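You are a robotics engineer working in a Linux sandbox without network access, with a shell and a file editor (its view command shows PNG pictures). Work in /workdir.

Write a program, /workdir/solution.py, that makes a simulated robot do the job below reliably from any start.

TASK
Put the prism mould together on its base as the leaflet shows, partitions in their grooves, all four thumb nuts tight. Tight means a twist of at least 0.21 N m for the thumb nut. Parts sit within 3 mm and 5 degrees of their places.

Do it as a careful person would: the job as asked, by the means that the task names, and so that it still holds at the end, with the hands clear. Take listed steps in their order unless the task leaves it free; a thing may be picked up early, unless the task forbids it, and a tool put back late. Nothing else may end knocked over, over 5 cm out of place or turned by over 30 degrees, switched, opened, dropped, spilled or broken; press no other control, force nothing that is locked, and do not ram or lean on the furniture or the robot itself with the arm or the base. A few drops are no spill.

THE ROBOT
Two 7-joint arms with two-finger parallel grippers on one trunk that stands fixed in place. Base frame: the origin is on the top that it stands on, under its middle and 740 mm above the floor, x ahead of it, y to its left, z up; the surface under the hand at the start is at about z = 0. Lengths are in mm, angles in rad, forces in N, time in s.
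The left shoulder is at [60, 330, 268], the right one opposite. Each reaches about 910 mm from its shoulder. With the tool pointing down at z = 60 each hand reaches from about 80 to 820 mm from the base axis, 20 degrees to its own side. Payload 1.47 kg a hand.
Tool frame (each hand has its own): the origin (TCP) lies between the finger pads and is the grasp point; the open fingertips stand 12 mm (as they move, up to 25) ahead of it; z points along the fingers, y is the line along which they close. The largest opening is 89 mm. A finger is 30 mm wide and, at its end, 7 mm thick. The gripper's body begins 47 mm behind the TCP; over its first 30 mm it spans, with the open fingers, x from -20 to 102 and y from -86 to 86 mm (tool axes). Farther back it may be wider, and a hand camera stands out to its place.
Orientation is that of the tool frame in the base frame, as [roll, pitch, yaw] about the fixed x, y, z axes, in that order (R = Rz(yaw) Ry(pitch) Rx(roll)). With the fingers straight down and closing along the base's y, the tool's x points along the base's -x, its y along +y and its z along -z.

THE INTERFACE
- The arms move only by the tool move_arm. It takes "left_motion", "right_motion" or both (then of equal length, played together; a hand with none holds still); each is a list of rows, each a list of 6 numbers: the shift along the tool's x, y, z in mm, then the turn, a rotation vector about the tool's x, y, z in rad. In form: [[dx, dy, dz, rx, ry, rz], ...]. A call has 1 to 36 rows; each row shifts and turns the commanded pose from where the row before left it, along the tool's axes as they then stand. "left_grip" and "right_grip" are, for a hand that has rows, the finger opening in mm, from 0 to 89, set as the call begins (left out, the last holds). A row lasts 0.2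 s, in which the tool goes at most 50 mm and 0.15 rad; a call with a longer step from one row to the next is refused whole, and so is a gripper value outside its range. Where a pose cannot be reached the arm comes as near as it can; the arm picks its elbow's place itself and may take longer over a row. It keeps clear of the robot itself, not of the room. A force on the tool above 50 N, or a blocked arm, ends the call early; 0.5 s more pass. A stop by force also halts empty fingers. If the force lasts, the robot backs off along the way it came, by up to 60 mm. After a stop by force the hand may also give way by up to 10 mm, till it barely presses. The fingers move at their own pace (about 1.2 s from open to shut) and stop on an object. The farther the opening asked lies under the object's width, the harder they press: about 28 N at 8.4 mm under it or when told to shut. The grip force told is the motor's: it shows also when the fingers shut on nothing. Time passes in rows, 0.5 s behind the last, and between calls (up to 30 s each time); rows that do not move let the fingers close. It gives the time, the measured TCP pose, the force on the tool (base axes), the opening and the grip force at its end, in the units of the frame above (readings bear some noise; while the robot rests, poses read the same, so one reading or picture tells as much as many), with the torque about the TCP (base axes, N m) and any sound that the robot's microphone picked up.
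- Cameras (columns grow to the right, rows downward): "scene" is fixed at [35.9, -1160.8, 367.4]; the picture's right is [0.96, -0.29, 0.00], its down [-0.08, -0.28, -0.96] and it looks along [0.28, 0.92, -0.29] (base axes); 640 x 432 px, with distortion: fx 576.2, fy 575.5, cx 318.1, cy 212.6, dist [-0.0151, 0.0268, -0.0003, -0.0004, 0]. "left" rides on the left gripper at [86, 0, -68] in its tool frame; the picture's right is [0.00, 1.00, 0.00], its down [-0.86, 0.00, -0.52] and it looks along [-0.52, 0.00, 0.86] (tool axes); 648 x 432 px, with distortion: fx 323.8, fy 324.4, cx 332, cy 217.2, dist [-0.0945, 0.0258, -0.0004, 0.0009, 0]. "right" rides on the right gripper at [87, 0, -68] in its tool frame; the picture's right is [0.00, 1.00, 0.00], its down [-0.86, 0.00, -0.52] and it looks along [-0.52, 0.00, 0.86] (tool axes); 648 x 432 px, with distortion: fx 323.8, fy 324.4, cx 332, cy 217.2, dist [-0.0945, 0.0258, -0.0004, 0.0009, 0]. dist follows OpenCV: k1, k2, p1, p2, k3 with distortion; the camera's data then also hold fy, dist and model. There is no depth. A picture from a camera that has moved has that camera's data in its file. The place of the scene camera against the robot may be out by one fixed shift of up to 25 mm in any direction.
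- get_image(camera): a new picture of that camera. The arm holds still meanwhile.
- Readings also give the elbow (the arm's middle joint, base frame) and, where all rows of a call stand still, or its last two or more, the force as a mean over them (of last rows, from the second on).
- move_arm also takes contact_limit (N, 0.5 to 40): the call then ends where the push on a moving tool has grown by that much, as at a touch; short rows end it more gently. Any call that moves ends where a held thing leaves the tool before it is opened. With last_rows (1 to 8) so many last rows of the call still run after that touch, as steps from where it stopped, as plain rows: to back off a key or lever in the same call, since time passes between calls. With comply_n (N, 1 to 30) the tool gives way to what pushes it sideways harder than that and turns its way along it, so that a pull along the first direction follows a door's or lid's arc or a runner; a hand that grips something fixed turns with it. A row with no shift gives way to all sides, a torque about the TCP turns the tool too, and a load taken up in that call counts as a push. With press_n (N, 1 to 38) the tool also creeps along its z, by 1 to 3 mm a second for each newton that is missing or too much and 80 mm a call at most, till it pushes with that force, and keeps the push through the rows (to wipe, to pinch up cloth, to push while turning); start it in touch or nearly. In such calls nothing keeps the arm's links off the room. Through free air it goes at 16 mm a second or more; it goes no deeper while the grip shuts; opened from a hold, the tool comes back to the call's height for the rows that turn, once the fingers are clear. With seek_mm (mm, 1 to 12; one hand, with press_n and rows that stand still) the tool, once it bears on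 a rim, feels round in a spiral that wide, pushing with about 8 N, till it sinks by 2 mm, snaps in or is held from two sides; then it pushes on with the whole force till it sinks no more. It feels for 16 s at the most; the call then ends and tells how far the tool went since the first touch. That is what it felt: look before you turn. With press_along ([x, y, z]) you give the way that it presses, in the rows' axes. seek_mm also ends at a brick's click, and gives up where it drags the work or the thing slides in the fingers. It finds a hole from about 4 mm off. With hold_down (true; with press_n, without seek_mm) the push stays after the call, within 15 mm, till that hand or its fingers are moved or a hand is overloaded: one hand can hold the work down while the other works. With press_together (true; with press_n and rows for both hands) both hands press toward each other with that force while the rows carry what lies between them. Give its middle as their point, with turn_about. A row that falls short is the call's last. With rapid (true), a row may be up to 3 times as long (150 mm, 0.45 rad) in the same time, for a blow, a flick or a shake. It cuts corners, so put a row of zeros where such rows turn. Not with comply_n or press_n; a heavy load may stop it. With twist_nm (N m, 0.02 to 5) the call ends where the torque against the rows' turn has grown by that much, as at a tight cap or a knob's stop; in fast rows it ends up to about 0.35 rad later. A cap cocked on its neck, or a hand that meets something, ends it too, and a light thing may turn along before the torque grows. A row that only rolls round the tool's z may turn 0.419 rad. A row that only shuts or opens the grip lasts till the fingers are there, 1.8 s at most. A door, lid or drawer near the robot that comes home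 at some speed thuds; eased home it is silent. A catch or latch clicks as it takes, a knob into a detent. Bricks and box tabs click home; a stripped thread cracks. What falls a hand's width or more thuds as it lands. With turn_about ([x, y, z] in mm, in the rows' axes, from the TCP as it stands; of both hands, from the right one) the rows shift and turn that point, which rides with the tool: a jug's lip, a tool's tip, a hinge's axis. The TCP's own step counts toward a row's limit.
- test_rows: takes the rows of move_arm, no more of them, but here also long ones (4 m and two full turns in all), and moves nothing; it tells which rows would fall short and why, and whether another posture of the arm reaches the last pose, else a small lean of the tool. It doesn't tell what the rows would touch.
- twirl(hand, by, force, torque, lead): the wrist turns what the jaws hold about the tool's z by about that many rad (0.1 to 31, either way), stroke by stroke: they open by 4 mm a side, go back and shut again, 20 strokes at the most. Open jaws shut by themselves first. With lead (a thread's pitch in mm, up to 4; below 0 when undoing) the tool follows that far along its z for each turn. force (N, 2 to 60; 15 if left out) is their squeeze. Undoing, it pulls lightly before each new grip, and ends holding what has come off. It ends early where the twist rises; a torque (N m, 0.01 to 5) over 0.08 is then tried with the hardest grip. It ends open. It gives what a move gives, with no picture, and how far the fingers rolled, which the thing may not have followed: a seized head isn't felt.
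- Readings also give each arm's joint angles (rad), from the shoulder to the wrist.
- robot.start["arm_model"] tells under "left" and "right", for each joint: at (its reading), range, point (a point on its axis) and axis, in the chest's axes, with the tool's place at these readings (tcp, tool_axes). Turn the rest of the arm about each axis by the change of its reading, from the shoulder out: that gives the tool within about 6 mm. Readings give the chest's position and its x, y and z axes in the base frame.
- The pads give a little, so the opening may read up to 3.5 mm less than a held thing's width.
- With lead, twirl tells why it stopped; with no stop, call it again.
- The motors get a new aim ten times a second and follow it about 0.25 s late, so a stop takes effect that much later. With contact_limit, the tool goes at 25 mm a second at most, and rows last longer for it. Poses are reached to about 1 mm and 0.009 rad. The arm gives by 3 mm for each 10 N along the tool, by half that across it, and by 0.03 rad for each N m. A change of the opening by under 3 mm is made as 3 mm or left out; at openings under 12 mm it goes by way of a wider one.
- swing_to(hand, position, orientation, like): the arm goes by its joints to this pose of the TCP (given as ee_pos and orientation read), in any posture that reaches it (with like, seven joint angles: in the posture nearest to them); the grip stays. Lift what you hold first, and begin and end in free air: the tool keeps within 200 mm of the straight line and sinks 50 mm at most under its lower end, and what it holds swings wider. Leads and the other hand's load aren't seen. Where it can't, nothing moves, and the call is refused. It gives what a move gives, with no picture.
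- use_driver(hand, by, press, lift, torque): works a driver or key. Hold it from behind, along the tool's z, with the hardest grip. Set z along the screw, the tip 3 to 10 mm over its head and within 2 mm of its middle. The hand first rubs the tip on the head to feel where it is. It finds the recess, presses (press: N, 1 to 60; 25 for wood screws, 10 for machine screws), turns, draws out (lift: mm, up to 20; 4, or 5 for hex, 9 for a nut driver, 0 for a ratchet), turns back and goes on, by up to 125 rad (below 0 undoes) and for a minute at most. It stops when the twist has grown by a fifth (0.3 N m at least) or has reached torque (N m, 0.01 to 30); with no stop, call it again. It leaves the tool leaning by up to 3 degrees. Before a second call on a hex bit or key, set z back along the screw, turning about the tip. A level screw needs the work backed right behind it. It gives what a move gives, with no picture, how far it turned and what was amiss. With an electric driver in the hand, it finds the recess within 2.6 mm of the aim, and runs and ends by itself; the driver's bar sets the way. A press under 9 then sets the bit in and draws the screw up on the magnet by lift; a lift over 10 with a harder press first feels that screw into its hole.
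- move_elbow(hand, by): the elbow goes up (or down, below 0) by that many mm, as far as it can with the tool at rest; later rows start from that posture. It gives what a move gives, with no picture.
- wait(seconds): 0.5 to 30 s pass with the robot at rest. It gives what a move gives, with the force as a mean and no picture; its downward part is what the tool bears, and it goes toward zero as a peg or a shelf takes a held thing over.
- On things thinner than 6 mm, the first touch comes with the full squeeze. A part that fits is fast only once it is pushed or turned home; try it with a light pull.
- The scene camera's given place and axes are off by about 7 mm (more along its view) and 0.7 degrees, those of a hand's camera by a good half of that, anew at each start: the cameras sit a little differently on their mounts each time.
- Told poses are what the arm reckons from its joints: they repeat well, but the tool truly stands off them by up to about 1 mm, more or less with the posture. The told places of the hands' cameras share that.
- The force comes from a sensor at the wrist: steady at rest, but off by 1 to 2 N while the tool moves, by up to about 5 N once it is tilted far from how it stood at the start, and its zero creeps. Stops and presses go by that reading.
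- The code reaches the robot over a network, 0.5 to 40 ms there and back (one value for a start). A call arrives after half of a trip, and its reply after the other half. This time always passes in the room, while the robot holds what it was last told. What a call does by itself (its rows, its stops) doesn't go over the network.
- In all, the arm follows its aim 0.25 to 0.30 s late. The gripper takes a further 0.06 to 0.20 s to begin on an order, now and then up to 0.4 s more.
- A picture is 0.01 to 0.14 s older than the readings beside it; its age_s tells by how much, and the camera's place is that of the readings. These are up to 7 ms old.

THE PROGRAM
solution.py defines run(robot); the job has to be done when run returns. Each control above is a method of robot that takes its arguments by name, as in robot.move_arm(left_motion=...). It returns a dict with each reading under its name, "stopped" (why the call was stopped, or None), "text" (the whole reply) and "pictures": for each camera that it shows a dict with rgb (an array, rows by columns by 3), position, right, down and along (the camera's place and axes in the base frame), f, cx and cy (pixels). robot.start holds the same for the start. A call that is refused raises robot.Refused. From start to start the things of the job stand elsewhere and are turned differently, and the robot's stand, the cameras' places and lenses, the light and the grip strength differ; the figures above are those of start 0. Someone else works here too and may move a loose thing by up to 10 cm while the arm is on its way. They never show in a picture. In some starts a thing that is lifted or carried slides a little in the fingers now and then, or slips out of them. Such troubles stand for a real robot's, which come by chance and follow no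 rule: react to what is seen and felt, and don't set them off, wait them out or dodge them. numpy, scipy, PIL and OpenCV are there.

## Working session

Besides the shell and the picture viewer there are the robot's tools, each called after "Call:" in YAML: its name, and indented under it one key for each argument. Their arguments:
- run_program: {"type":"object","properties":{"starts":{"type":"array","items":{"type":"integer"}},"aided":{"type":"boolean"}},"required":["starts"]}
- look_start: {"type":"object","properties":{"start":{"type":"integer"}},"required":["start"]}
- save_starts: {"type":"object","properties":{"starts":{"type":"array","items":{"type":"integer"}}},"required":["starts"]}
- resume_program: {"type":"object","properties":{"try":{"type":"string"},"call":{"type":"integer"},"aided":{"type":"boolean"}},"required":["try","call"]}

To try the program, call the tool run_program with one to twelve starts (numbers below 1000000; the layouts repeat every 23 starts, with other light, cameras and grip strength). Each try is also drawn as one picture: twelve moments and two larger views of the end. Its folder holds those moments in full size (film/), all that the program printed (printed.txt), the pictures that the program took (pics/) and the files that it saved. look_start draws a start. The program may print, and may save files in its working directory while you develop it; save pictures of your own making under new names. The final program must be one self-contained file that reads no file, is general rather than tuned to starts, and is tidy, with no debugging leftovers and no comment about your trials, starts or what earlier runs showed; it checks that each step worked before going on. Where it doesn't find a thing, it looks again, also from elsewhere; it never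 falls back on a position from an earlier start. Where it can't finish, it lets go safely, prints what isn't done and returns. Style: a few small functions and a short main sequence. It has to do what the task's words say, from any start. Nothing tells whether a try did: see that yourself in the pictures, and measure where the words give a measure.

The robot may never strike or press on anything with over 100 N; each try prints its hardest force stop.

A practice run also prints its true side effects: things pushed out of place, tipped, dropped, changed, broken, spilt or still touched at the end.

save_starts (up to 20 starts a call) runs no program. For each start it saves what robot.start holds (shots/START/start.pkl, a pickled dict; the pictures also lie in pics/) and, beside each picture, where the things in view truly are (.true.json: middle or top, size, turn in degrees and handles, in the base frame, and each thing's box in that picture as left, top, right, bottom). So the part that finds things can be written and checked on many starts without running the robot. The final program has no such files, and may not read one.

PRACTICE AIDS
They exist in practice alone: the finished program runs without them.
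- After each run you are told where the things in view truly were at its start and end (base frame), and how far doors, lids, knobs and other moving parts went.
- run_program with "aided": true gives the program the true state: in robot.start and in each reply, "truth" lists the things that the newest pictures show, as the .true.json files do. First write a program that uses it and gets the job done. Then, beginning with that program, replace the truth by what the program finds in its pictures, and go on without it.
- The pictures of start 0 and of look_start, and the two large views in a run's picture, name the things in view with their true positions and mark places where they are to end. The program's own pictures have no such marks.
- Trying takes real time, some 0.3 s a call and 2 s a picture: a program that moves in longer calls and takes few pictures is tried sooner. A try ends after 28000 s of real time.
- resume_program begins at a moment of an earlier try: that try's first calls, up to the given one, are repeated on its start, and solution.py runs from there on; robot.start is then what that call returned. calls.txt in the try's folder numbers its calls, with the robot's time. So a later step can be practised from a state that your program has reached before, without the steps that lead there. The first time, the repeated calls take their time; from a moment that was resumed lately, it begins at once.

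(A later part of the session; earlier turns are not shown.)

View /workdir/v/a.png

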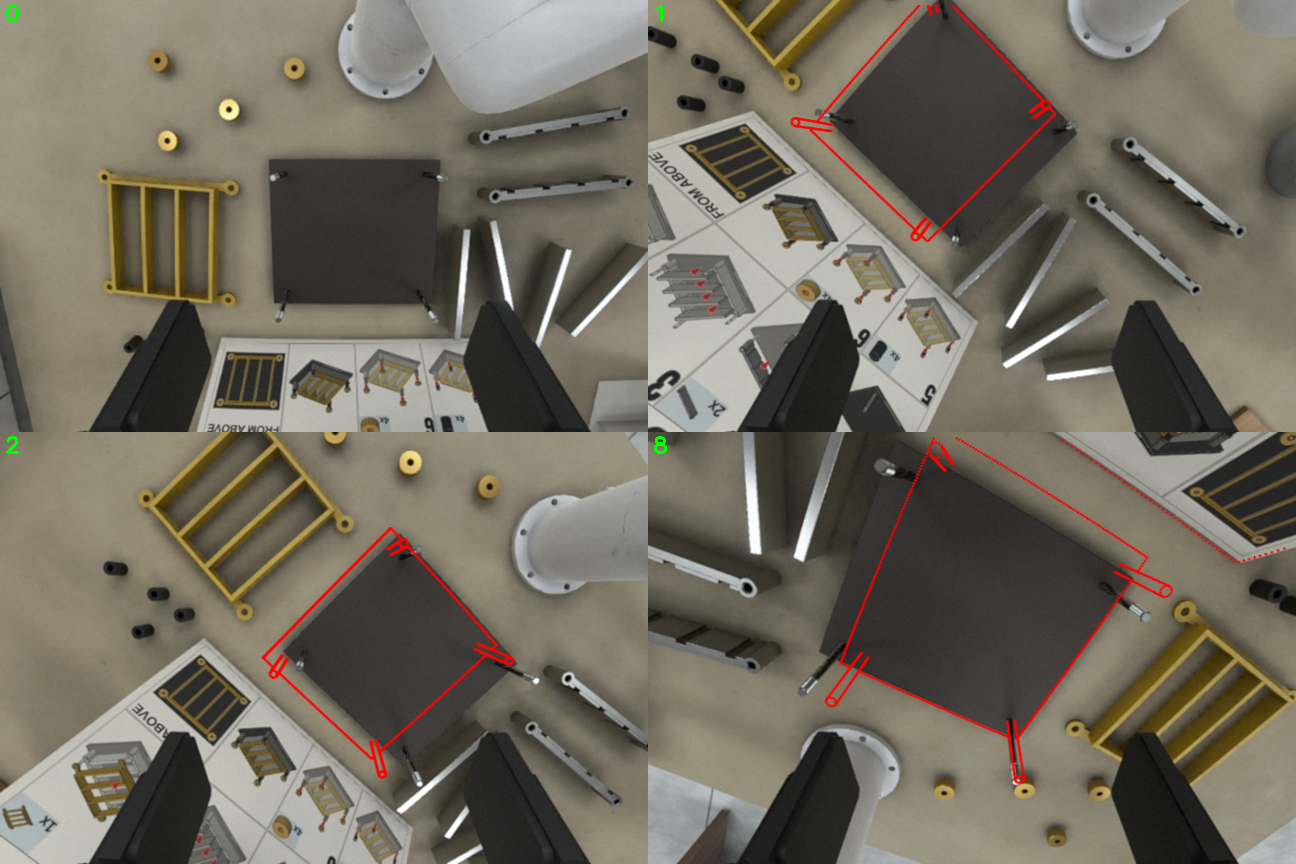

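```bash
cd /workdir && ls && wc -l src/*.py && cat src/g_main.py
```

```text
build.py
crop.py
dbg.py
dev
light.npy
mont.py
o1.txt
o2.txt
old
pics
runs
shots
show.py
solution.py
src
start0
t1.py
t10.py
t11.py
t12.py
t13.py
t14.py
t15.py
t16.py
t17.py
t18.py
t19.py
t2.py
t20.py
t21.py
t22.py
t23.py
t24.py
t25.py
t26.py
t27.py
t28.py
t3.py
t30.py
t31.py
t32.py
t33.py
t34.py
t35.py
t36.py
t37.py
t38.py
t39.py
t4.py
t40.py
t41.py
t42.py
t5.py
t6.py
t7.py
t8.py
t9.py
tab.py
v
  123 src/a_geometry.py
  125 src/b_shapes.py
  312 src/c_vision.py
   90 src/d_arm.py
  351 src/e_hand.py
  678 src/f_job.py
   16 src/g_main.py
 1695 total


def run(robot):
    job = Job(robot)
    try:
        job.get_bearings()
        for shape, seat in SEATS:
            job.mount(shape, seat)
            if shape is NUT:
                job.tighten(job.mould[-1])
        print('The mould is together and its four thumb nuts are tight.')
    except Trouble as trouble:
        left = [shape.name for shape, _ in SEATS[len(job.mould[1:]):]]
        print(f'Not done: {trouble}. Parts not mounted: {", ".join(left) or "none"}.')
    finally:
        job.stand_back()
```

```bash
cd /workdir && cat src/f_job.py
```

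```text
# ---------------------------------------------------------------- grasps and trips

NUT_ON, NUT_HOME, PITCH, STROKE, TIGHT = 94, 87, 1.25, 2.2, 0.21
CARRY_HEIGHT = STUD_TOP + 22

# For each part: its width between the pads, how deep the fingertips go, and the tool's headings and leans.
GRASPS = {PLATE: (12, 24, (0, np.pi), (0.25, 0.4)),
          PARTITION: (10, 24, [0], (0.3, 0.45)),
          HOPPER: (56, 19, [np.pi / 2], (0.15, 0.35, -0.1)),
          SLEEVE: (18, 13, [0], (0, 0.25, -0.25, 0.5)),
          NUT: (28, 12, [0], (0, 0.2, -0.2, 0.4, -0.4, 0.6))}
TURNS = {PLATE: [0], PARTITION: [0, np.pi], HOPPER: [0, np.pi], SLEEVE: ALL_ROUND, NUT: ALL_ROUND}
ROUND, ASIDES = (SLEEVE, NUT), (0, 35, -35, 65, -65)
SEATS = ([(PLATE, pose((0, 86 * s, FLOOR), (s > 0) * np.pi * Z)) for s in (1, -1)]
         + [(PARTITION, pose((x, 0, FLOOR), np.pi / 2 * Z)) for x in GROOVES]
         + [(HOPPER, pose(55 * Z))]
         + [(shape, pose((x, y, z))) for shape, z in ((SLEEVE, 61), (NUT, NUT_ON)) for x, y in STUDS])

# Spots to look at, around the base or a lost part.
CLOSE = (100, 0), (0, 100), (-100, 0), (0, -100)
NEAR = (0, 90), (0, -90), (-280, -110), (-280, 110), (280, 110), (280, -110)
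FAR = (-430, -170), (-430, 0), (-430, 200), (-130, 230), (130, 230), (430, 200), (430, 0), (430, -170)

Grasp = collections.namedtuple('Grasp', 'width pose')
Trip = collections.namedtuple('Trip', 'thing start grasp end route')


def grasp_at(width, fingertips):
    return Grasp(width, back(fingertips, fingertip(width)))


def top_grasps(shape, asides=(0,), leans=None):
    """Ways to hold a standing part from above, the best first."""
    width, depth, headings, usual = GRASPS[shape]
    return [grasp_at(width, pose(turn=heading * Z)
                     @ downward(0, lean, (aside, 0, shape.height - deep * depth + 11 * abs(lean) * (shape is NUT))))
            for deep in (1, 0.65) for aside in asides for lean in leans or usual for heading in headings]


def fallen_grasps(shape):
    """Ways to hold a lying part: a round one at a slant, a flat one by its edges, beside its middle."""
    if shape in ROUND:
        fingertips = 8.9 - shape.bounds.hi[0], 0, 15.5
        return [grasp_at(GRASPS[shape][0], downward(0, lean, fingertips)) for lean in (1.07, 1.22)]
    return [grasp_at(shape.height, inv(stance) @ downward(heading, 0, (aside, 0, 1.2)))
            for aside in (20, -20) for stance in LYING[shape] for heading in (0, np.pi)]


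def grasps_for(thing):
    """The ways to hold a part that suit how it rests."""
    if thing.shape is NUT and thing.upside_down:
        return [Grasp(width, NUT.flipped(pose()) @ T) for width, T in fallen_grasps(NUT)]
    return top_grasps(thing.shape) if thing.upright else fallen_grasps(thing.shape)


def pinches(stance, yaw):
    """Ways to pinch from above a round part that rests over the origin, square to a yaw or to its own axis."""
    x, y, z = stance[:3, 2]
    headings = [yaw] if abs(z) > 0.8 else np.add.outer((np.arctan2(y, x), yaw), ALL_ROUND[::3]).ravel()
    return [grasp_at(30, inv(stance) @ pose(turn=heading * Z) @ downward(0, lean, (aside, 0, height)))
            for aside in (0, 5, -5, 10, -10) for lean, height in ((0, 4), (0.3, 7), (-0.3, 7), (-0.5, 9), (0, 10))
            for heading in headings]


def alike(shape, T, either_way_up=False):
    """The poses that a part can't be told from."""
    ways_up = [T, shape.flipped(T)] if either_way_up and shape is not NUT else [T]
    return [P @ pose(turn=turn * Z) for P in ways_up for turn in TURNS[shape]]


def toppled(thing, before):
    """Of the poses that a fallen part can't be told from, the one that it has most likely tipped into."""
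    tipped = (apply(thing.pose, thing.shape.height / 2 * Z) - before[:3, 3]) * (1, 1, 0) / 200
    return max(alike(thing.shape, thing.pose, True),
               key=lambda T: T[:3, 0] @ before[:3, 0] + T[:3, 2] @ (before[:3, 2] + tipped))


def stations(hand, places, grasp, margin, gone=()):
    """Of the places (price, thing, pose of a part), those where the hand can hold it so, with their full price."""
    roomy = []
    for price, thing, P in places:
        T = P @ grasp.pose
        if T[2, 2] < -0.3:
            room = hand.room([T, back(T, 30), moved(T, 50 * Z)], grasp.width + margin, without=[thing, *gone])
            roomy += [(price + 12 / room, thing, P)] if room > 1.5 else []
    costs = {k: cost for cost, k, _ in hand.plan([[P @ grasp.pose] for *_, P in roomy], grasp.width)[::-1]}
    return [(price + costs[k] / 2, thing, P) for k, (price, thing, P) in enumerate(roomy) if k in costs]


def way_down(hand, T):
    return [hand.above(moved(back(T, 65), 20 * Z)), back(T, 65), T]


def route_for(hand, shape, start, grasp, end, bend):
    """The tool's way down to a part, then with it up, over the studs and down to its new pose."""
    A, B = start @ grasp.pose, end @ grasp.pose
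    lifted, over = moved(A, 60 * Z), moved(B, max(14, CARRY_HEIGHT - end[2, 3]) * Z)
    arc = hand.arc(hand.above(lifted, A[2, 3] + CARRY_HEIGHT - shape.lowest(start)), hand.above(over, 0), *bend)
    return [*way_down(hand, A), lifted, *arc, over, B]


def trips(hand, things, grasp, ends):
    """Ways to take one of the things to one of the poses with a grasp, the handiest first: (price, trip)."""
    shape, found, givers = things[0].shape, [], [t for t in hand.world if t.shape.name == 'gripper']
    starts = [(5 * (P[:3, 2] @ t.pose[:3, 2] < 0), t, P) for t in things for P in alike(shape, t.pose, True)]
    starts = stations(hand, starts, grasp, 14)
    ends = stations(hand, [(0, things[0], P) for T in ends for P in alike(shape, T) if starts], grasp, 8, givers)
    for (price, thing, start), (more, _, end) in itertools.product(starts, ends):
        swing, _, turn = hand.bearing(end @ grasp.pose) - hand.bearing(start @ grasp.pose)
        for roll in wrapped(turn - swing) + np.array([0, -2 * np.pi, 2 * np.pi]):
            if abs(roll) < 4.5:
                found.append((price + more + abs(roll) + norm((end - start)[:3, 3]) / 40, thing, start, end, roll))
    for price, thing, start, end, roll in cheapest(found)[:200]:
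        for detour, (lag, cut) in enumerate(((0, 0), (2, 0), (0, 150))):
            route = route_for(hand, shape, start, grasp, end, (roll, lag, cut))
            carry = [T for a, b in zip(route[4:-2], route[5:-1]) for T in between(a, b, 2)]
            room = min(hand.room(route[:2] + route[3:4], grasp.width + 14, without=[thing, *givers]),
                       hand.room(route[4:5] + carry, grasp.width, (shape, inv(grasp.pose)), [thing, *givers]))
            if room > 6:
                yield price + 2 * detour + 20 / room, Trip(thing, start, grasp, end, route)
                break


def set_out(hand, things, grasps, ends):
    """Chooses a trip that the arm can make in one posture, and brings the open hand over its thing."""
    best = []
    for rank, grasp in enumerate(grasps):
        queue = trips(hand, things, grasp, ends)
        while batch := list(itertools.islice(queue, 16)):
            load = things[0].shape, inv(grasp.pose)
            options = hand.plan([t.route for _, t in batch], grasp.width + 14, load, tries=2400)
            best += [(cost + batch[k][0] + rank, batch[k][1], q) for cost, k, q in options]
            if options:
                break
        if len({id(trip.grasp) for _, trip, _ in best}) > 2:
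            break
    if not best:
        raise OutOfReach(f'no {things[0].shape.name} can be reached')
    hand.grip(grasps[0].width + 14)
    best = cheapest(best)
    trip = best[hand.enter([t.route for _, t, _ in best], [(c, k, q) for k, (c, _, q) in enumerate(best)])][1]
    note('trip', trip.thing.shape.name, trip.start[:3, 3].round(), trip.end[:3, 3].round(), 'lean', -trip.grasp.pose[2, 0], 'cost', best[0][0])
    trip.thing.pose = trip.start
    hand.move(trip.route[1])
    return trip


def see_held(hand, view):
    """Finds how the part sits in the fingers."""
    fit([hand.held], [view], [hand.held], (1, 0.2, 0.3, 3e-4, 0.002, 0.001), hand.tool, reach=6)
    note('held', SHARE[0], hand.tool, hand.held.pose @ inv(hand.hold), (inv(hand.tool) @ hand.held.pose)[1, 3], hand.opening)
    hand.hold = inv(hand.tool) @ hand.held.pose


def see_slide(hand, view):
    """Finds how far the part has slid down in the fingers."""
    x, _, z = hand.tool[2, :3]
    frame, guesses = hand.tool @ pose(turn=np.arctan2(-x, -z) * Y), []
    for slide in (0, 3, 6, 9, 13):
        guess = Thing(hand.held.shape, moved(hand.held.pose, slide * frame[:3, 2]))
        share = fit([guess], [view], [guess], (0.15, 0.1, 2, 3e-4, 0.001, 5e-4), frame, reach=3)
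        guesses.append((slide / 200 - share, guess.pose))
    note('slide', [round(-g[0], 2) for g in guesses], hand.held.pose, cheapest(guesses)[0][1])
    hand.held.pose = cheapest(guesses)[0][1]
    hand.hold = inv(hand.tool) @ hand.held.pose


def see_part(hand, thing):
    """Finds from just over it how a part rests: where, and for a nut also which way up."""
    view, before = hand.look(), thing.pose
    share = fit([thing], [view], hand.world, reach=8)
    note('hover', share, before, thing.pose)
    if thing.shape is NUT and share > 0.3 and not way_up_is_right(thing, view):
        thing.pose = NUT.flipped(before)
        raise Trouble('the thumb nut is the other way up')
    if share < 0.55:
        thing.doubted = True
        raise Trouble(f'the {thing.shape.name} is not where it was')
    if thing.shape in ROUND and (thing.upright or thing.upside_down):
        thing.pose = moved(before, thing.place - before[:3, 3])


def pick(hand, things, grasps, ends):
    """Picks up one of the things and carries it to just over one of the poses."""
    trip = set_out(hand, things, grasps, ends)
    see_part(hand, trip.thing)
    hand.clasp(trip.thing, trip.grasp)
    if not hand.can_follow(trip.route[3:]):
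        hand.let_go(14)
        raise Trouble(f"the {hand.side} arm can't carry the {trip.thing.shape.name} in this posture")
    hand.way_to_rest = trip.route[:1:-1]
    see_held(hand, hand.look())
    hand.move(*trip.route[3:-1])
    return trip


def hand_over(giver, taker, thing, spots):
    """Stands a flat part up: one hand holds it up at a slant, the other takes it by its faces and sets it down."""
    toward, shape = np.sign(taker.arm.foot[1]), thing.shape
    meetings = [pose((x, y, 150), -toward * np.pi / 4 * X) @ pose(turn=yaw * Z)
                for x in (300, 380) for y in (-60, 0, 60) for yaw in (0, np.pi)]
    giver.move(pick(giver, [thing], fallen_grasps(shape), meetings).route[-1])
    see_slide(giver, giver.look())
    giver.world.append(Thing(gripper(shape.height), giver.tool))
    try:
        trip = set_out(taker, [thing], top_grasps(shape, (22, -22), (0, 0.3, -0.3)), spots)
    finally:
        giver.world.pop()
    taker.clasp(thing, trip.grasp)
    taker.way_to_rest = trip.route[3:]
    giver.let_go(14)
    giver.move(back(giver.tool, 70))
    giver.park()
    taker.set_down()
    taker.park()


def gap_around(thing, T, world):
    """The gap that a thing would have to all others at a pose."""
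    near = [other for other in world if other.shape.bounds.distance(apply(inv(other.pose), T[:3, 3])) < 170]
    return min([50] + [-overlap(Thing(thing.shape, T), other) for other in near if other is not thing])


def holds(thing, slant):
    """Ways to take a standing part anywhere along its top: (opening, first pose, pose that stands it upright).

    Fingers that come at a slant tip the part toward the hand, which so reaches farther.
    """
    grasps = top_grasps(thing.shape, ASIDES, (0, 0.35, -0.35, 0.7, -0.7))
    for grasp, P, angle in itertools.product(grasps, alike(thing.shape, thing.pose), {slant, -slant}):
        T = P @ grasp.pose
        tips = apply(T, fingertip(grasp.width) * Z)
        yield grasp.width + 14 + 22 * slant, pose(tips, angle * P[:3, 0]) @ moved(T, -tips), moved(T, 12 * slant * Z)


def presses(thing):
    """Ways to set the shut fingertips on a part, in the same form."""
    asides = [0] if thing.shape in ROUND else ASIDES
    spots = apply(thing.pose, np.array([[x, 0, thing.shape.height / 2] for x in asides]))
    spots[:, 2] = apply(thing.pose, thing.shape.cloud)[:, 2].max() + 6
    for spot, lean, heading in itertools.product(spots, (0, 0.35, -0.35), ALL_ROUND):
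        yield 0, *2 * [grasp_at(0, downward(heading, lean, spot)).pose]


def drag(hand, thing, shift):
    """Pulls a part along the table: between the fingers if it stands and they have room, else under their tips."""
    flat = thing.upright and thing.shape in (PLATE, PARTITION)
    for ways in map(list, [holds(thing, slant) for slant in (0, 0.35, 0.6, 0.8)] if flat else [presses(thing)]):
        opening = ways[0][0]
        routes = [way_down(hand, first) + [moved(last, shift)] for _, first, last in ways]
        routes = [route for route in routes
                  if hand.room(route[:3] + between(*route[2:], 8), opening, without=[thing]) > 1.5]
        options = [(cost + norm(routes[k][2][:2, 3] - thing.place[:2]) / 20, k, q)
                   for cost, k, q in hand.plan(routes, opening)]
        if options:
            hand.grip(opening)
            route = routes[hand.enter(routes, cheapest(options))]
            note('drag', thing.shape.name, opening, route[2][:3, 3].round(), route[2][:3, 2], shift.round())
            hand.move(route[1])
            hand.reach_round(thing, route[2])
            if flat:
                hand.grip(0)
                note('dragging', hand.opening, hand.read('wrist_force'), hand.look() and '')
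                hand.play(hand.rows(route[3:], 5, 0.05), contact_limit=14)
                note('dragged', hand.opening, hand.read('wrist_force'), hand.look() and '')
                hand.lower(hand.tool[2, 3] - 20, 6)
            else:
                hand.lower(hand.tool[2, 3] - 14, 4)
                hand.play(hand.rows([moved(hand.tool, shift)], 7), press_n=12, press_along=(-hand.tool[2, :3]).tolist())
            thing.pose = moved(thing.pose, shift)
            return True
    return False


# ---------------------------------------------------------------- the job

class Job:
    def __init__(self, robot):
        state, self.world = dict(robot.start), []
        self.hands = [Hand(robot, side, state, self.world) for side in ('left', 'right')]
        self.world += [Thing(COLUMN, pose(hand.arm.foot)) for hand in self.hands] + [Thing(COLUMN, pose())]
        self.hand, self.base, self.mould, self.yard, self.last_seen = None, None, [], None, {}

    @property
    def helper(self):
        return next(hand for hand in self.hands if hand is not self.hand)

    def loose(self, shape):
        return [thing for thing in self.world if thing.shape is shape and thing not in self.mould]

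    def missing(self, shape):
        return sum(s is shape for s, _ in SEATS) - sum(thing.shape is shape for thing in self.world)

    def use_hand_near(self, place):
        """Makes the nearer hand the working one, with the other out of its way."""
< truncated lines 298-396 >
... guess = [Thing(part.shape, T @ inv(top.pose) @ part.pose) for part in self.mould]
            guesses.append((fit(guess, views, others + guess, (8, 8, 0.01, 3e-4, 3e-4, 0.05), reach=8), guess))
        share, best = max(guesses, key=lambda guess: guess[0])
        note('find mould', [round(g[0], 2) for g in guesses], self.base.pose, best[0].pose)
        if share < 0.45:
            raise Trouble('the mould was not found')
        for part, guess in zip(self.mould, best):
            part.pose = guess.pose

    def see_mould(self, view):
        before = self.base.pose  # dev
        if fit(self.mould, [view], self.world, (1.5, 1.5, 0.5, 3e-4, 3e-4, 0.004), reach=4) < 0.4:
            raise Trouble('the mould is not where it was')
        note('mould', SHARE[0], before, self.base.pose)
        for plate in self.mould[1:3] if len(self.mould) < 7 else []:
            fit([plate], [view], self.world, (0.4, 0.2, 0.1, 1e-4, 1e-4, 0.002), reach=2.5)

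    def target(self, shape, seat):
        """Where a part has to go: by the base, or for a partition by the grooves as they stand."""
        T = self.base.pose @ seat
        if shape is PARTITION:
            ends = [min((apply(inv(T) @ plate.pose, np.array([x, 3, 0])) for x in GROOVES), key=lambda p: abs(p[1]))
                    for plate in self.mould[1:3]]
            T = T @ pose((ends[0] + ends[1]) / 2 * (1, 1, 0), (ends[0] - ends[1])[1] / (ends[0] - ends[1])[0] * Z)
        return T

    def insert(self, T, depth):
        """Lowers the held part by a depth to the tool's pose T, and eases it in where it catches."""
        hand = self.hand
        hand.settle(moved(T, (depth + 8) * Z))
        note('aimed', hand.tool, moved(T, (depth + 8) * Z), hand.read('wrist_force'), hand.read('moment'))
        weight = hand.bears()
        for level in steps(-3.5, min(11.5, depth - 2.5), 3):
            for radius in (1.5, 2.2, 3, 0):
                touched = hand.bears() < min(weight, 0) - 6 or hand.lower(T[2, 3] + depth - level, 10)
                if weight - hand.bears() < 1.2 and not touched or not radius:
                    break
                note('level', level, touched, hand.tool, moved(T, (depth - level) * Z), weight - hand.bears(), hand.read('wrist_force'), hand.read('moment'))
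                hand.wiggle(radius)
        for _ in range(3):
            hand.lower(T[2, 3] - 7, 8)
            note('felt', (hand.tool - T)[:3, 3], hand.read('wrist_force'), hand.read('moment'))
            if (hand.tool - T)[2, 3] < 2.5:
                return
            hand.wiggle(1)
        see_slide(hand, hand.look())

    def is_seated(self, thing, T, view):
        """Whether a picture shows the part at its place T; if so, it joins the mould."""
        guesses = [Thing(thing.shape, moved(T, rise * Z)) for rise in (0, 4, 8)]
        others = [other for other in self.world if other is not thing]
        shares = [fit([guess], [view], others, (0.7, 0.7, 0.2, 0.002, 0.002, 0.005), reach=3) for guess in guesses]
        note('placed', np.array(shares), T, guesses[0].pose)
        seated = shares[0] > max(0.6, max(shares) - 0.05) and norm(guesses[0].place - T[:3, 3]) < 2.8
        if seated:
            thing.pose = guesses[0].pose
            self.mould.append(thing)
        return seated

    def put(self, trip, seat):
        """Puts the part that is carried over its seat into it; tells whether it is seen to sit there."""
        hand, thing = self.hand, trip.thing
        turn = pose(turn=turn_of(inv(self.base.pose @ seat) @ trip.end)[2] * Z)
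        depth = (FLOOR + PLATE.height if thing.shape is PARTITION else STUD_TOP) - seat[2, 3]
        for _ in range(2):
            hand.move(moved(trip.route[-1], (depth + 22) * Z))
            view = hand.look()
            see_slide(hand, view)
            self.see_mould(view)
            self.insert(self.target(thing.shape, seat) @ turn @ inv(hand.hold), depth)
            if (thing.pose - self.base.pose @ seat)[2, 3] < max(3, depth / 4):
                break
        else:
            raise Trouble(f"the {thing.shape.name} doesn't go into its place")
        hand.let_go(8)
        thing.pose = self.target(thing.shape, seat) @ turn
        hand.move(moved(hand.tool, 35 * Z))
        hand.move(moved(hand.tool, 35 * Z), grip=89)
        view = hand.look()
        self.see_mould(view)
        return self.is_seated(thing, self.target(thing.shape, seat) @ turn, view)

    def inside_yard(self, place):
        """How far a place lies within the part of the table on which the things of the job stood at first."""
        return cv2.pointPolygonTest(self.yard, place[:2].tolist(), True)

    def free_spots(self, thing, near, stance=pose(), spacing=25):
        """Free poses for a part to rest at, the nearest to a place first; the wider spaced, the more."""
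        places = near * (1, 1, 0) + spacing * np.mgrid[-12:13, -12:13, :1].reshape(3, -1).T
        places = [p for p in places if self.inside_yard(p) > -20 and 240 < norm(p - self.hand.arm.foot) < 620]
        yaws, count = ([0], 8) if thing.shape in ROUND and not stance[2, 3] else (ALL_ROUND, 40)
        poses = (pose(p, yaw * Z) @ stance for p in sorted(places, key=lambda p: norm(p - near)) for yaw in yaws)
        free = (T for T in poses if gap_around(thing, T, self.world) > 18)
        return list(itertools.islice(free, count * (spacing // 25) ** 2))

    def put_aside(self, thing, grasps, near, stance=pose()):
        """Sets a part on a free spot of the table near a place."""
        self.hand.way_to_rest = pick(self.hand, [thing], grasps, self.free_spots(thing, near, stance)).route[-2:]
        self.hand.set_down()

    def stand_up(self, thing):
        """Turns a fallen part upright. A nut that is upside down gets half way, onto its rim."""
        if thing.shape in ROUND:
            stance = LYING[NUT][0] if thing.shape is NUT and thing.upside_down else pose()
            self.put_aside(thing, grasps_for(thing), thing.place, stance)
        else:
            hand_over(self.hand, self.helper, thing, self.free_spots(thing, 340 * X))

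    def fetch(self, thing, near):
        """Pinches a round part from above and moves it, resting as it does, to a handy spot near a place."""
        hand, shape = self.hand, thing.shape
        x, y, _ = apply(thing.pose, shape.height / 2 * Z)
        stance = moved(thing.pose, (-x, -y, -shape.lowest(thing.pose)))
        spots = [(norm(T[:3, 3] - near) / 100, thing, P) for T in self.free_spots(thing, near, stance, 75)
                 for P in alike(shape, T) if norm(T[:3, 3] - thing.place) > 60]
        spots = [T for *_, T in cheapest(stations(hand, spots, grasps_for(thing)[0], 14))[:30]]
        trip = set_out(hand, [thing], pinches(stance, turn_of(self.base.pose)[2]), spots)
        hand.clasp(thing, trip.grasp, 16)
        hand.way_to_rest = trip.route[2:]
        hand.set_down()

    def drag_merit(self, thing, shift):
        """How much room and how handy a distance a part would gain by a shift, if nothing is in its way."""
        gaps = [gap_around(thing, moved(thing.pose, s * shift), self.world) for s in steps(0, 1, 10 / norm(shift))]
        place = thing.place + shift
        distance = norm((place - self.hand.arm.foot)[:2])
        return (min(gaps[-1], 35) + 10 * min(0, min(gaps) - min(gaps[0] - 1, 4)) - 0.03 * norm(shift)
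                - 0.4 * abs(np.clip(distance, 300, 620) - distance) + 0.5 * min(0, self.inside_yard(place)))

    def make_room(self, things, seat):
        """Moves one of the parts that can't be taken where they rest; where it is hemmed in, a neighbour goes first."""
        for thing in [t for t in things if t.shape in ROUND]:
            with contextlib.suppress(OutOfReach):
                return self.fetch(thing, (thing.place + apply(self.base.pose, seat[:3, 3])) / 2)
        shifts = [far * np.array([np.cos(a), np.sin(a), 0]) for far in (35, 70, 140, 220) for a in ALL_ROUND]
        drags = [cheapest((-self.drag_merit(t, shift), t, shift) for shift in shifts)[:5] for t in things]
        drags = cheapest(sum(drags, []))
        _, thing, shift = drags[0]
        if gap_around(thing, moved(thing.pose, shift), self.world) < 12:
            others = [t for shape in GRASPS for t in self.loose(shape) if t.upright and t is not thing]
            for gap, other in cheapest((gap_around(thing, thing.pose, [t]), t) for t in others):
                if gap < 30:
                    away = (other.place - thing.place) / norm(other.place - thing.place)
                    with contextlib.suppress(OutOfReach):
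                        return self.put_aside(other, top_grasps(other.shape), other.place + 150 * away)
        for hand, (_, thing, shift) in itertools.product((self.hand, self.helper), drags):
            if hand is self.helper:
                self.hand.park()
            if drag(hand, thing, shift):
                return None
        raise Trouble(f'the {thing.shape.name} is out of reach')

    def clear_hands(self):
        """Sets down what the hands hold, and draws them back."""
        for hand in sorted(self.hands, key=lambda h: h.held is not None):
            if hand.held:
                if (lift := CARRY_HEIGHT - hand.held.shape.lowest(hand.held.pose)) > 5:
                    hand.move(moved(hand.tool, lift * Z))
                hand.set_down()
            elif hand.tool[2, 3] < TRAVEL_HEIGHT - 10:
                hand.let_go(10)
                hand.back_off()
            hand.rise()
            if hand is not self.hand:
                hand.park()

    def find_in_seat(self, shape, seat):
        """Whether a part that went out of sight sits in its seat."""
        view = self.missing(shape) and self.hand.look_at(apply(self.base.pose, seat[:3, 3]), 280)
        thing = Thing(shape, self.target(shape, seat))
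        if view and self.is_seated(thing, thing.pose, view):
            self.world.append(thing)
        return thing in self.mould

    def advance(self, shape, seat):
        """Brings a part of a shape into the seat, or one step nearer to that; tells whether it sits there."""
        fallen = [thing for thing in self.loose(shape) if not thing.upright]
        standing = [thing for thing in self.loose(shape) if thing.upright]
        in_the_way = [thing for thing in fallen + standing if max(overlap(thing, part) for part in self.mould) > -4]
        things = in_the_way[:1] or standing or fallen[:1]
        if not things:
            raise Trouble(f'no {shape.name} is seen')
        try:
            if shape in ROUND and abs(shape.lowest(things[0].pose) - FLOOR) < 6:
                raise OutOfReach(f'the {shape.name} has fallen onto the base')
            if things[0].upright:
                return self.put(pick(self.hand, things, top_grasps(shape), [self.base.pose @ seat]), seat)
            self.stand_up(things[0])
        except OutOfReach:
            if self.hand.held:
                raise
            self.make_room(things, seat)
        return False

    def look_again(self):
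        """Clears the hands and finds anew where everything is."""
        self.clear_hands()
        views = self.survey(self.base.pose, NEAR)
        self.find_mould(views)
        self.take_stock(views)

    def persist(self, step, tries, aim):
        """Repeats a step until it tells that it has worked, with a fresh look after each try that hasn't."""
        for attempt in range(tries):
            try:
                if attempt:
                    self.look_again()
                if step():
                    self.hand.rise()
                    return
            except Trouble as trouble:
                note('TROUBLE', trouble, self.hand.tool[:3, 3].round(), self.hand.state['clock'], self.hand.look() and '')
                print(f'Setback: {trouble}.')
        raise Trouble(f'could not {aim}')

    def mount(self, shape, seat):
        self.persist(lambda: self.find_in_seat(shape, seat) or self.advance(shape, seat), 20,
                     f'put the {shape.name} in its place')

    def reach_for_nut(self, nut):
        """Brings the fingers round a nut on its stud, where the wrist has room for a stroke."""
        hand, (width, depth, *_) = self.hand, GRASPS[NUT]
        fingertips = nut.place + (NUT.height - depth) * Z
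        grips = [grasp_at(width, downward(heading, 0, fingertips)).pose for heading in ALL_ROUND]
        routes = [way_down(hand, T) + [T @ pose(turn=k * STROKE / 3 * Z) for k in (1, 2, 3)] for T in grips]
        hand.grip(width + 14)
        route = routes[hand.enter(routes, hand.plan(routes, width + 14, tries=2400))]
        hand.move(route[1])
        before, view = nut.place, hand.look()
        self.see_mould(view)
        fit([nut], [view], self.world, (1, 1, 0.1, 0.002, 0.002, 0.005), reach=4)
        hand.reach_round(nut, moved(route[2], nut.place - before))

    def snug(self):
        """Twists the nut between the fingers in small steps; gives the highest twist that it withstood."""
        hand, twists = self.hand, [0]
        zero = hand.twist()
        hand.grip(0)
        while len(twists) < 22 and twists[-1] < 1.5 * TIGHT:
            hand.roll(0.05, 1, 1)
            twists.append(hand.twist() - zero)
        note('snug', np.array(twists))
        return max(twists)

    def unwind(self, nut, start):
        """Opens the fingers and rolls them back to their start on the nut, which has gone down with the turn."""
        hand = self.hand
        hand.let_go(9)
        turned = turn_of(inv(nut.pose @ start) @ hand.tool)[2]
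        nut.pose = moved(nut.pose, -min(turned * PITCH / (2 * np.pi), nut.place[2] - self.base.place[2] - NUT_HOME) * Z)
        hand.roll(-turned, 7, 1)
        hand.move(nut.pose @ start)
        note('unwound', turned, nut.place[2] - self.base.place[2] - NUT_HOME, hand.tool, nut.pose @ start)

    def screw_down(self, nut):
        """Runs a nut down stroke by stroke until it bears, and twists it; tells whether it is tight."""
        hand = self.hand
        self.reach_for_nut(nut)
        start = inv(nut.pose) @ hand.tool
        for _ in range(28):
            hand.grip(0)
            if abs(hand.opening - GRASPS[NUT][0]) > 3:
                raise Trouble('the fingers missed the thumb nut')
            if hand.roll(STROKE, 8, 0.12):
                self.unwind(nut, start)
                if self.snug() > 1.2 * TIGHT:
                    hand.let_go(9)
                    hand.move(moved(hand.tool, 60 * Z))
                    return True
            self.unwind(nut, start)
        return False

    def tighten(self, nut):
        self.persist(lambda: self.screw_down(nut), 4, 'tighten the thumb nut')

    def stand_back(self):
        """Leaves the hands empty and clear of the work."""
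        self.hand = None
        for _ in range(3):
            with contextlib.suppress(Trouble):
                self.clear_hands()
                return
        print('The hands could not be drawn back all the way.')
```

```bash
cd /workdir && sed -n 292,400p src/f_job.py
```

```text
    def missing(self, shape):
        return sum(s is shape for s, _ in SEATS) - sum(thing.shape is shape for thing in self.world)

    def use_hand_near(self, place):
        """Makes the nearer hand the working one, with the other out of its way."""
        hand = min(self.hands, key=lambda h: norm(h.arm.foot - place))
        if hand is not self.hand:
            self.hand = hand
            self.helper.park()
            hand.rise(340)

    def survey(self, middle, spots):
        """Pictures of spots on the table around a pose, from high up."""
        views = [self.hand.look_at(apply(middle, np.array([x, y, 0])), 480 if spots is FAR else 440,
                                   floor=300 * (self.hand.tool[2, 3] > 310)) for x, y in spots]
        if spots and not any(views):
            raise Trouble('no picture of the table can be taken')
        return [view for view in views if view]

    def calibrate(self, views, height_spread):
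        """Fits the base's place and the error of the camera's mount together; tells whether the views agree."""
        lens, spread = self.hand.lens, (8, 8, height_spread, 3e-4, 3e-4, 0.05)
        lens.learn_table(views)
        shares = [fit([self.base], views, self.world, spread, reach=reach, lens=lens) for reach in (10, 4)]
        note('calibrate', np.array(shares), self.base.place, turn_of(self.base.pose), pose(), lens.error)
        return shares[-1] > 0.55

    def find_base(self):
        """Looks over the table, first between the hands, until the base is found; gives pictures all around it."""
        first = sum(hand.tool[:3, 3] for hand in self.hands) / 2 * (1, 1, 0)
        spots = [np.array([x, y, 0.0]) for x in (300, 600) for y in (-600, -300, 0, 300, 600)]
        for spot in [first] + sorted(spots, key=lambda s: norm(s - first)):
            self.use_hand_near(spot)
            if view := self.hand.look_at(spot, 470, floor=300):
                self.hand.lens.learn_table([view])
                self.base = see_base(view, spot, self.world)
            if view and self.base:
                self.use_hand_near(self.base.place)
                views = self.survey(self.base.pose, NEAR)
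                if self.calibrate(views, 0.01):
                    self.world.append(self.base)
                    self.mould.append(self.base)
                    return views
                self.hand.lens = Lens()
        raise Trouble('the base was not found')

    def find_leaflet(self, views):
        """Finds the leaflet, which stands in the arms' way, anew; if need be from elsewhere."""
        self.world[:] = [thing for thing in self.world if thing.shape is not LEAFLET]
        for spots in ((), FAR):
            if not self.loose(LEAFLET):
                views = views + self.survey(self.base.pose, spots)
                poses = by_colour(LEAFLET, views, self.world, self.base.place, 450, 1)
                self.world += detect(LEAFLET, poses, views, self.world, 1)

    def search(self, shape, views):
        """Looks for the missing parts of a shape, and more closely where one was last seen."""
        poses, count, before = [], self.missing(shape), self.last_seen.get(shape)
        if before is not None:
            close = self.survey(pose(before[:3, 3] * (1, 1, 0)), CLOSE)
            poses, views = list(by_edges(shape, close, self.world, before[:3, 3])), close + views
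        poses += by_colour(shape, views, self.world, self.base.place, 660, count)
        poses = [T for T in poses if self.yard is None or self.inside_yard(T[:3, 3]) > -220]
        for thing in detect(shape, poses, views, self.world, count):
            if before is not None and not thing.upright:
                thing.pose = toppled(thing, before)
            self.world.append(thing)

    def take_stock(self, views):
        """Checks the loose parts against the pictures and looks for the missing ones, if need be from elsewhere."""
        for thing in [t for shape in GRASPS for t in self.loose(shape)]:
            if thing.doubted or confirm(thing, views, self.world) < 0.6:
                self.world.remove(thing)
                self.last_seen[thing.shape] = thing.pose
        for spots in ((), FAR):
            if any(map(self.missing, GRASPS)):
                views = views + self.survey(self.base.pose, spots)
            for shape in filter(self.missing, (HOPPER, PLATE, PARTITION, SLEEVE, NUT)):
                self.search(shape, views)
            note('stock', [(t.shape.name[:3] + '_' * (not t.upright), *t.place[:2].round().astype(int).tolist(), *([round(t.place[2]), t.pose[2, :3]] if t.shape in self.last_seen else [])) for t in self.world[4:] if t not in self.mould])
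        for shape in filter(self.missing, ROUND):
            self.world += find_on_base(shape, self.base, self.survey(self.base.pose, CLOSE), self.world)
            note('on base', self.missing(shape), self.world[-1].place, self.world[-1].pose[:3, 2])

    def get_bearings(self):
        """Finds the base, the leaflet and the parts, and learns the camera's errors on the base."""
        views = self.find_base()
        hand = self.hand
        self.find_leaflet(views)
        first = np.arctan2(hand.tool[1, 0], hand.tool[0, 0]) + np.pi
        close = [hand.look_at(self.base.place, 330, first + turn + np.array([0, -0.3, 0.3]), leans)
                 for turn, leans in ((0, (0.6, 0.3)), (1.57, (0.1, 0.4)), (3.14, (0.5, 0.2)), (4.71, (0.1, 0.4)))]
        self.calibrate(views + [view for view in close if view], 2)
        self.find_leaflet(views)
        self.take_stock(views)
        self.yard = cv2.convexHull(np.float32([t.place[:2] for t in self.world if t.shape in (BASE, *GRASPS)]))

    def find_mould(self, views):
        """Makes sure of the mould's place from afar, in case it has been shifted."""
        others, guesses = [thing for thing in self.world if thing not in self.mould], []
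        top = next((part for part in self.mould if part.shape is HOPPER), self.base)
        for T in [top.pose] + [T for _, T in candidates(top.shape, pose(), views, others, top.place, 150, 2)]:
            T = T @ pose(turn=np.pi * (T[:3, 0] @ top.pose[:3, 0] < 0) * Z)
            guess = [Thing(part.shape, T @ inv(top.pose) @ part.pose) for part in self.mould]
            guesses.append((fit(guess, views, others + guess, (8, 8, 0.01, 3e-4, 3e-4, 0.05), reach=8), guess))
        share, best = max(guesses, key=lambda guess: guess[0])
        note('find mould', [round(g[0], 2) for g in guesses], self.base.pose, best[0].pose)
        if share < 0.45:
```

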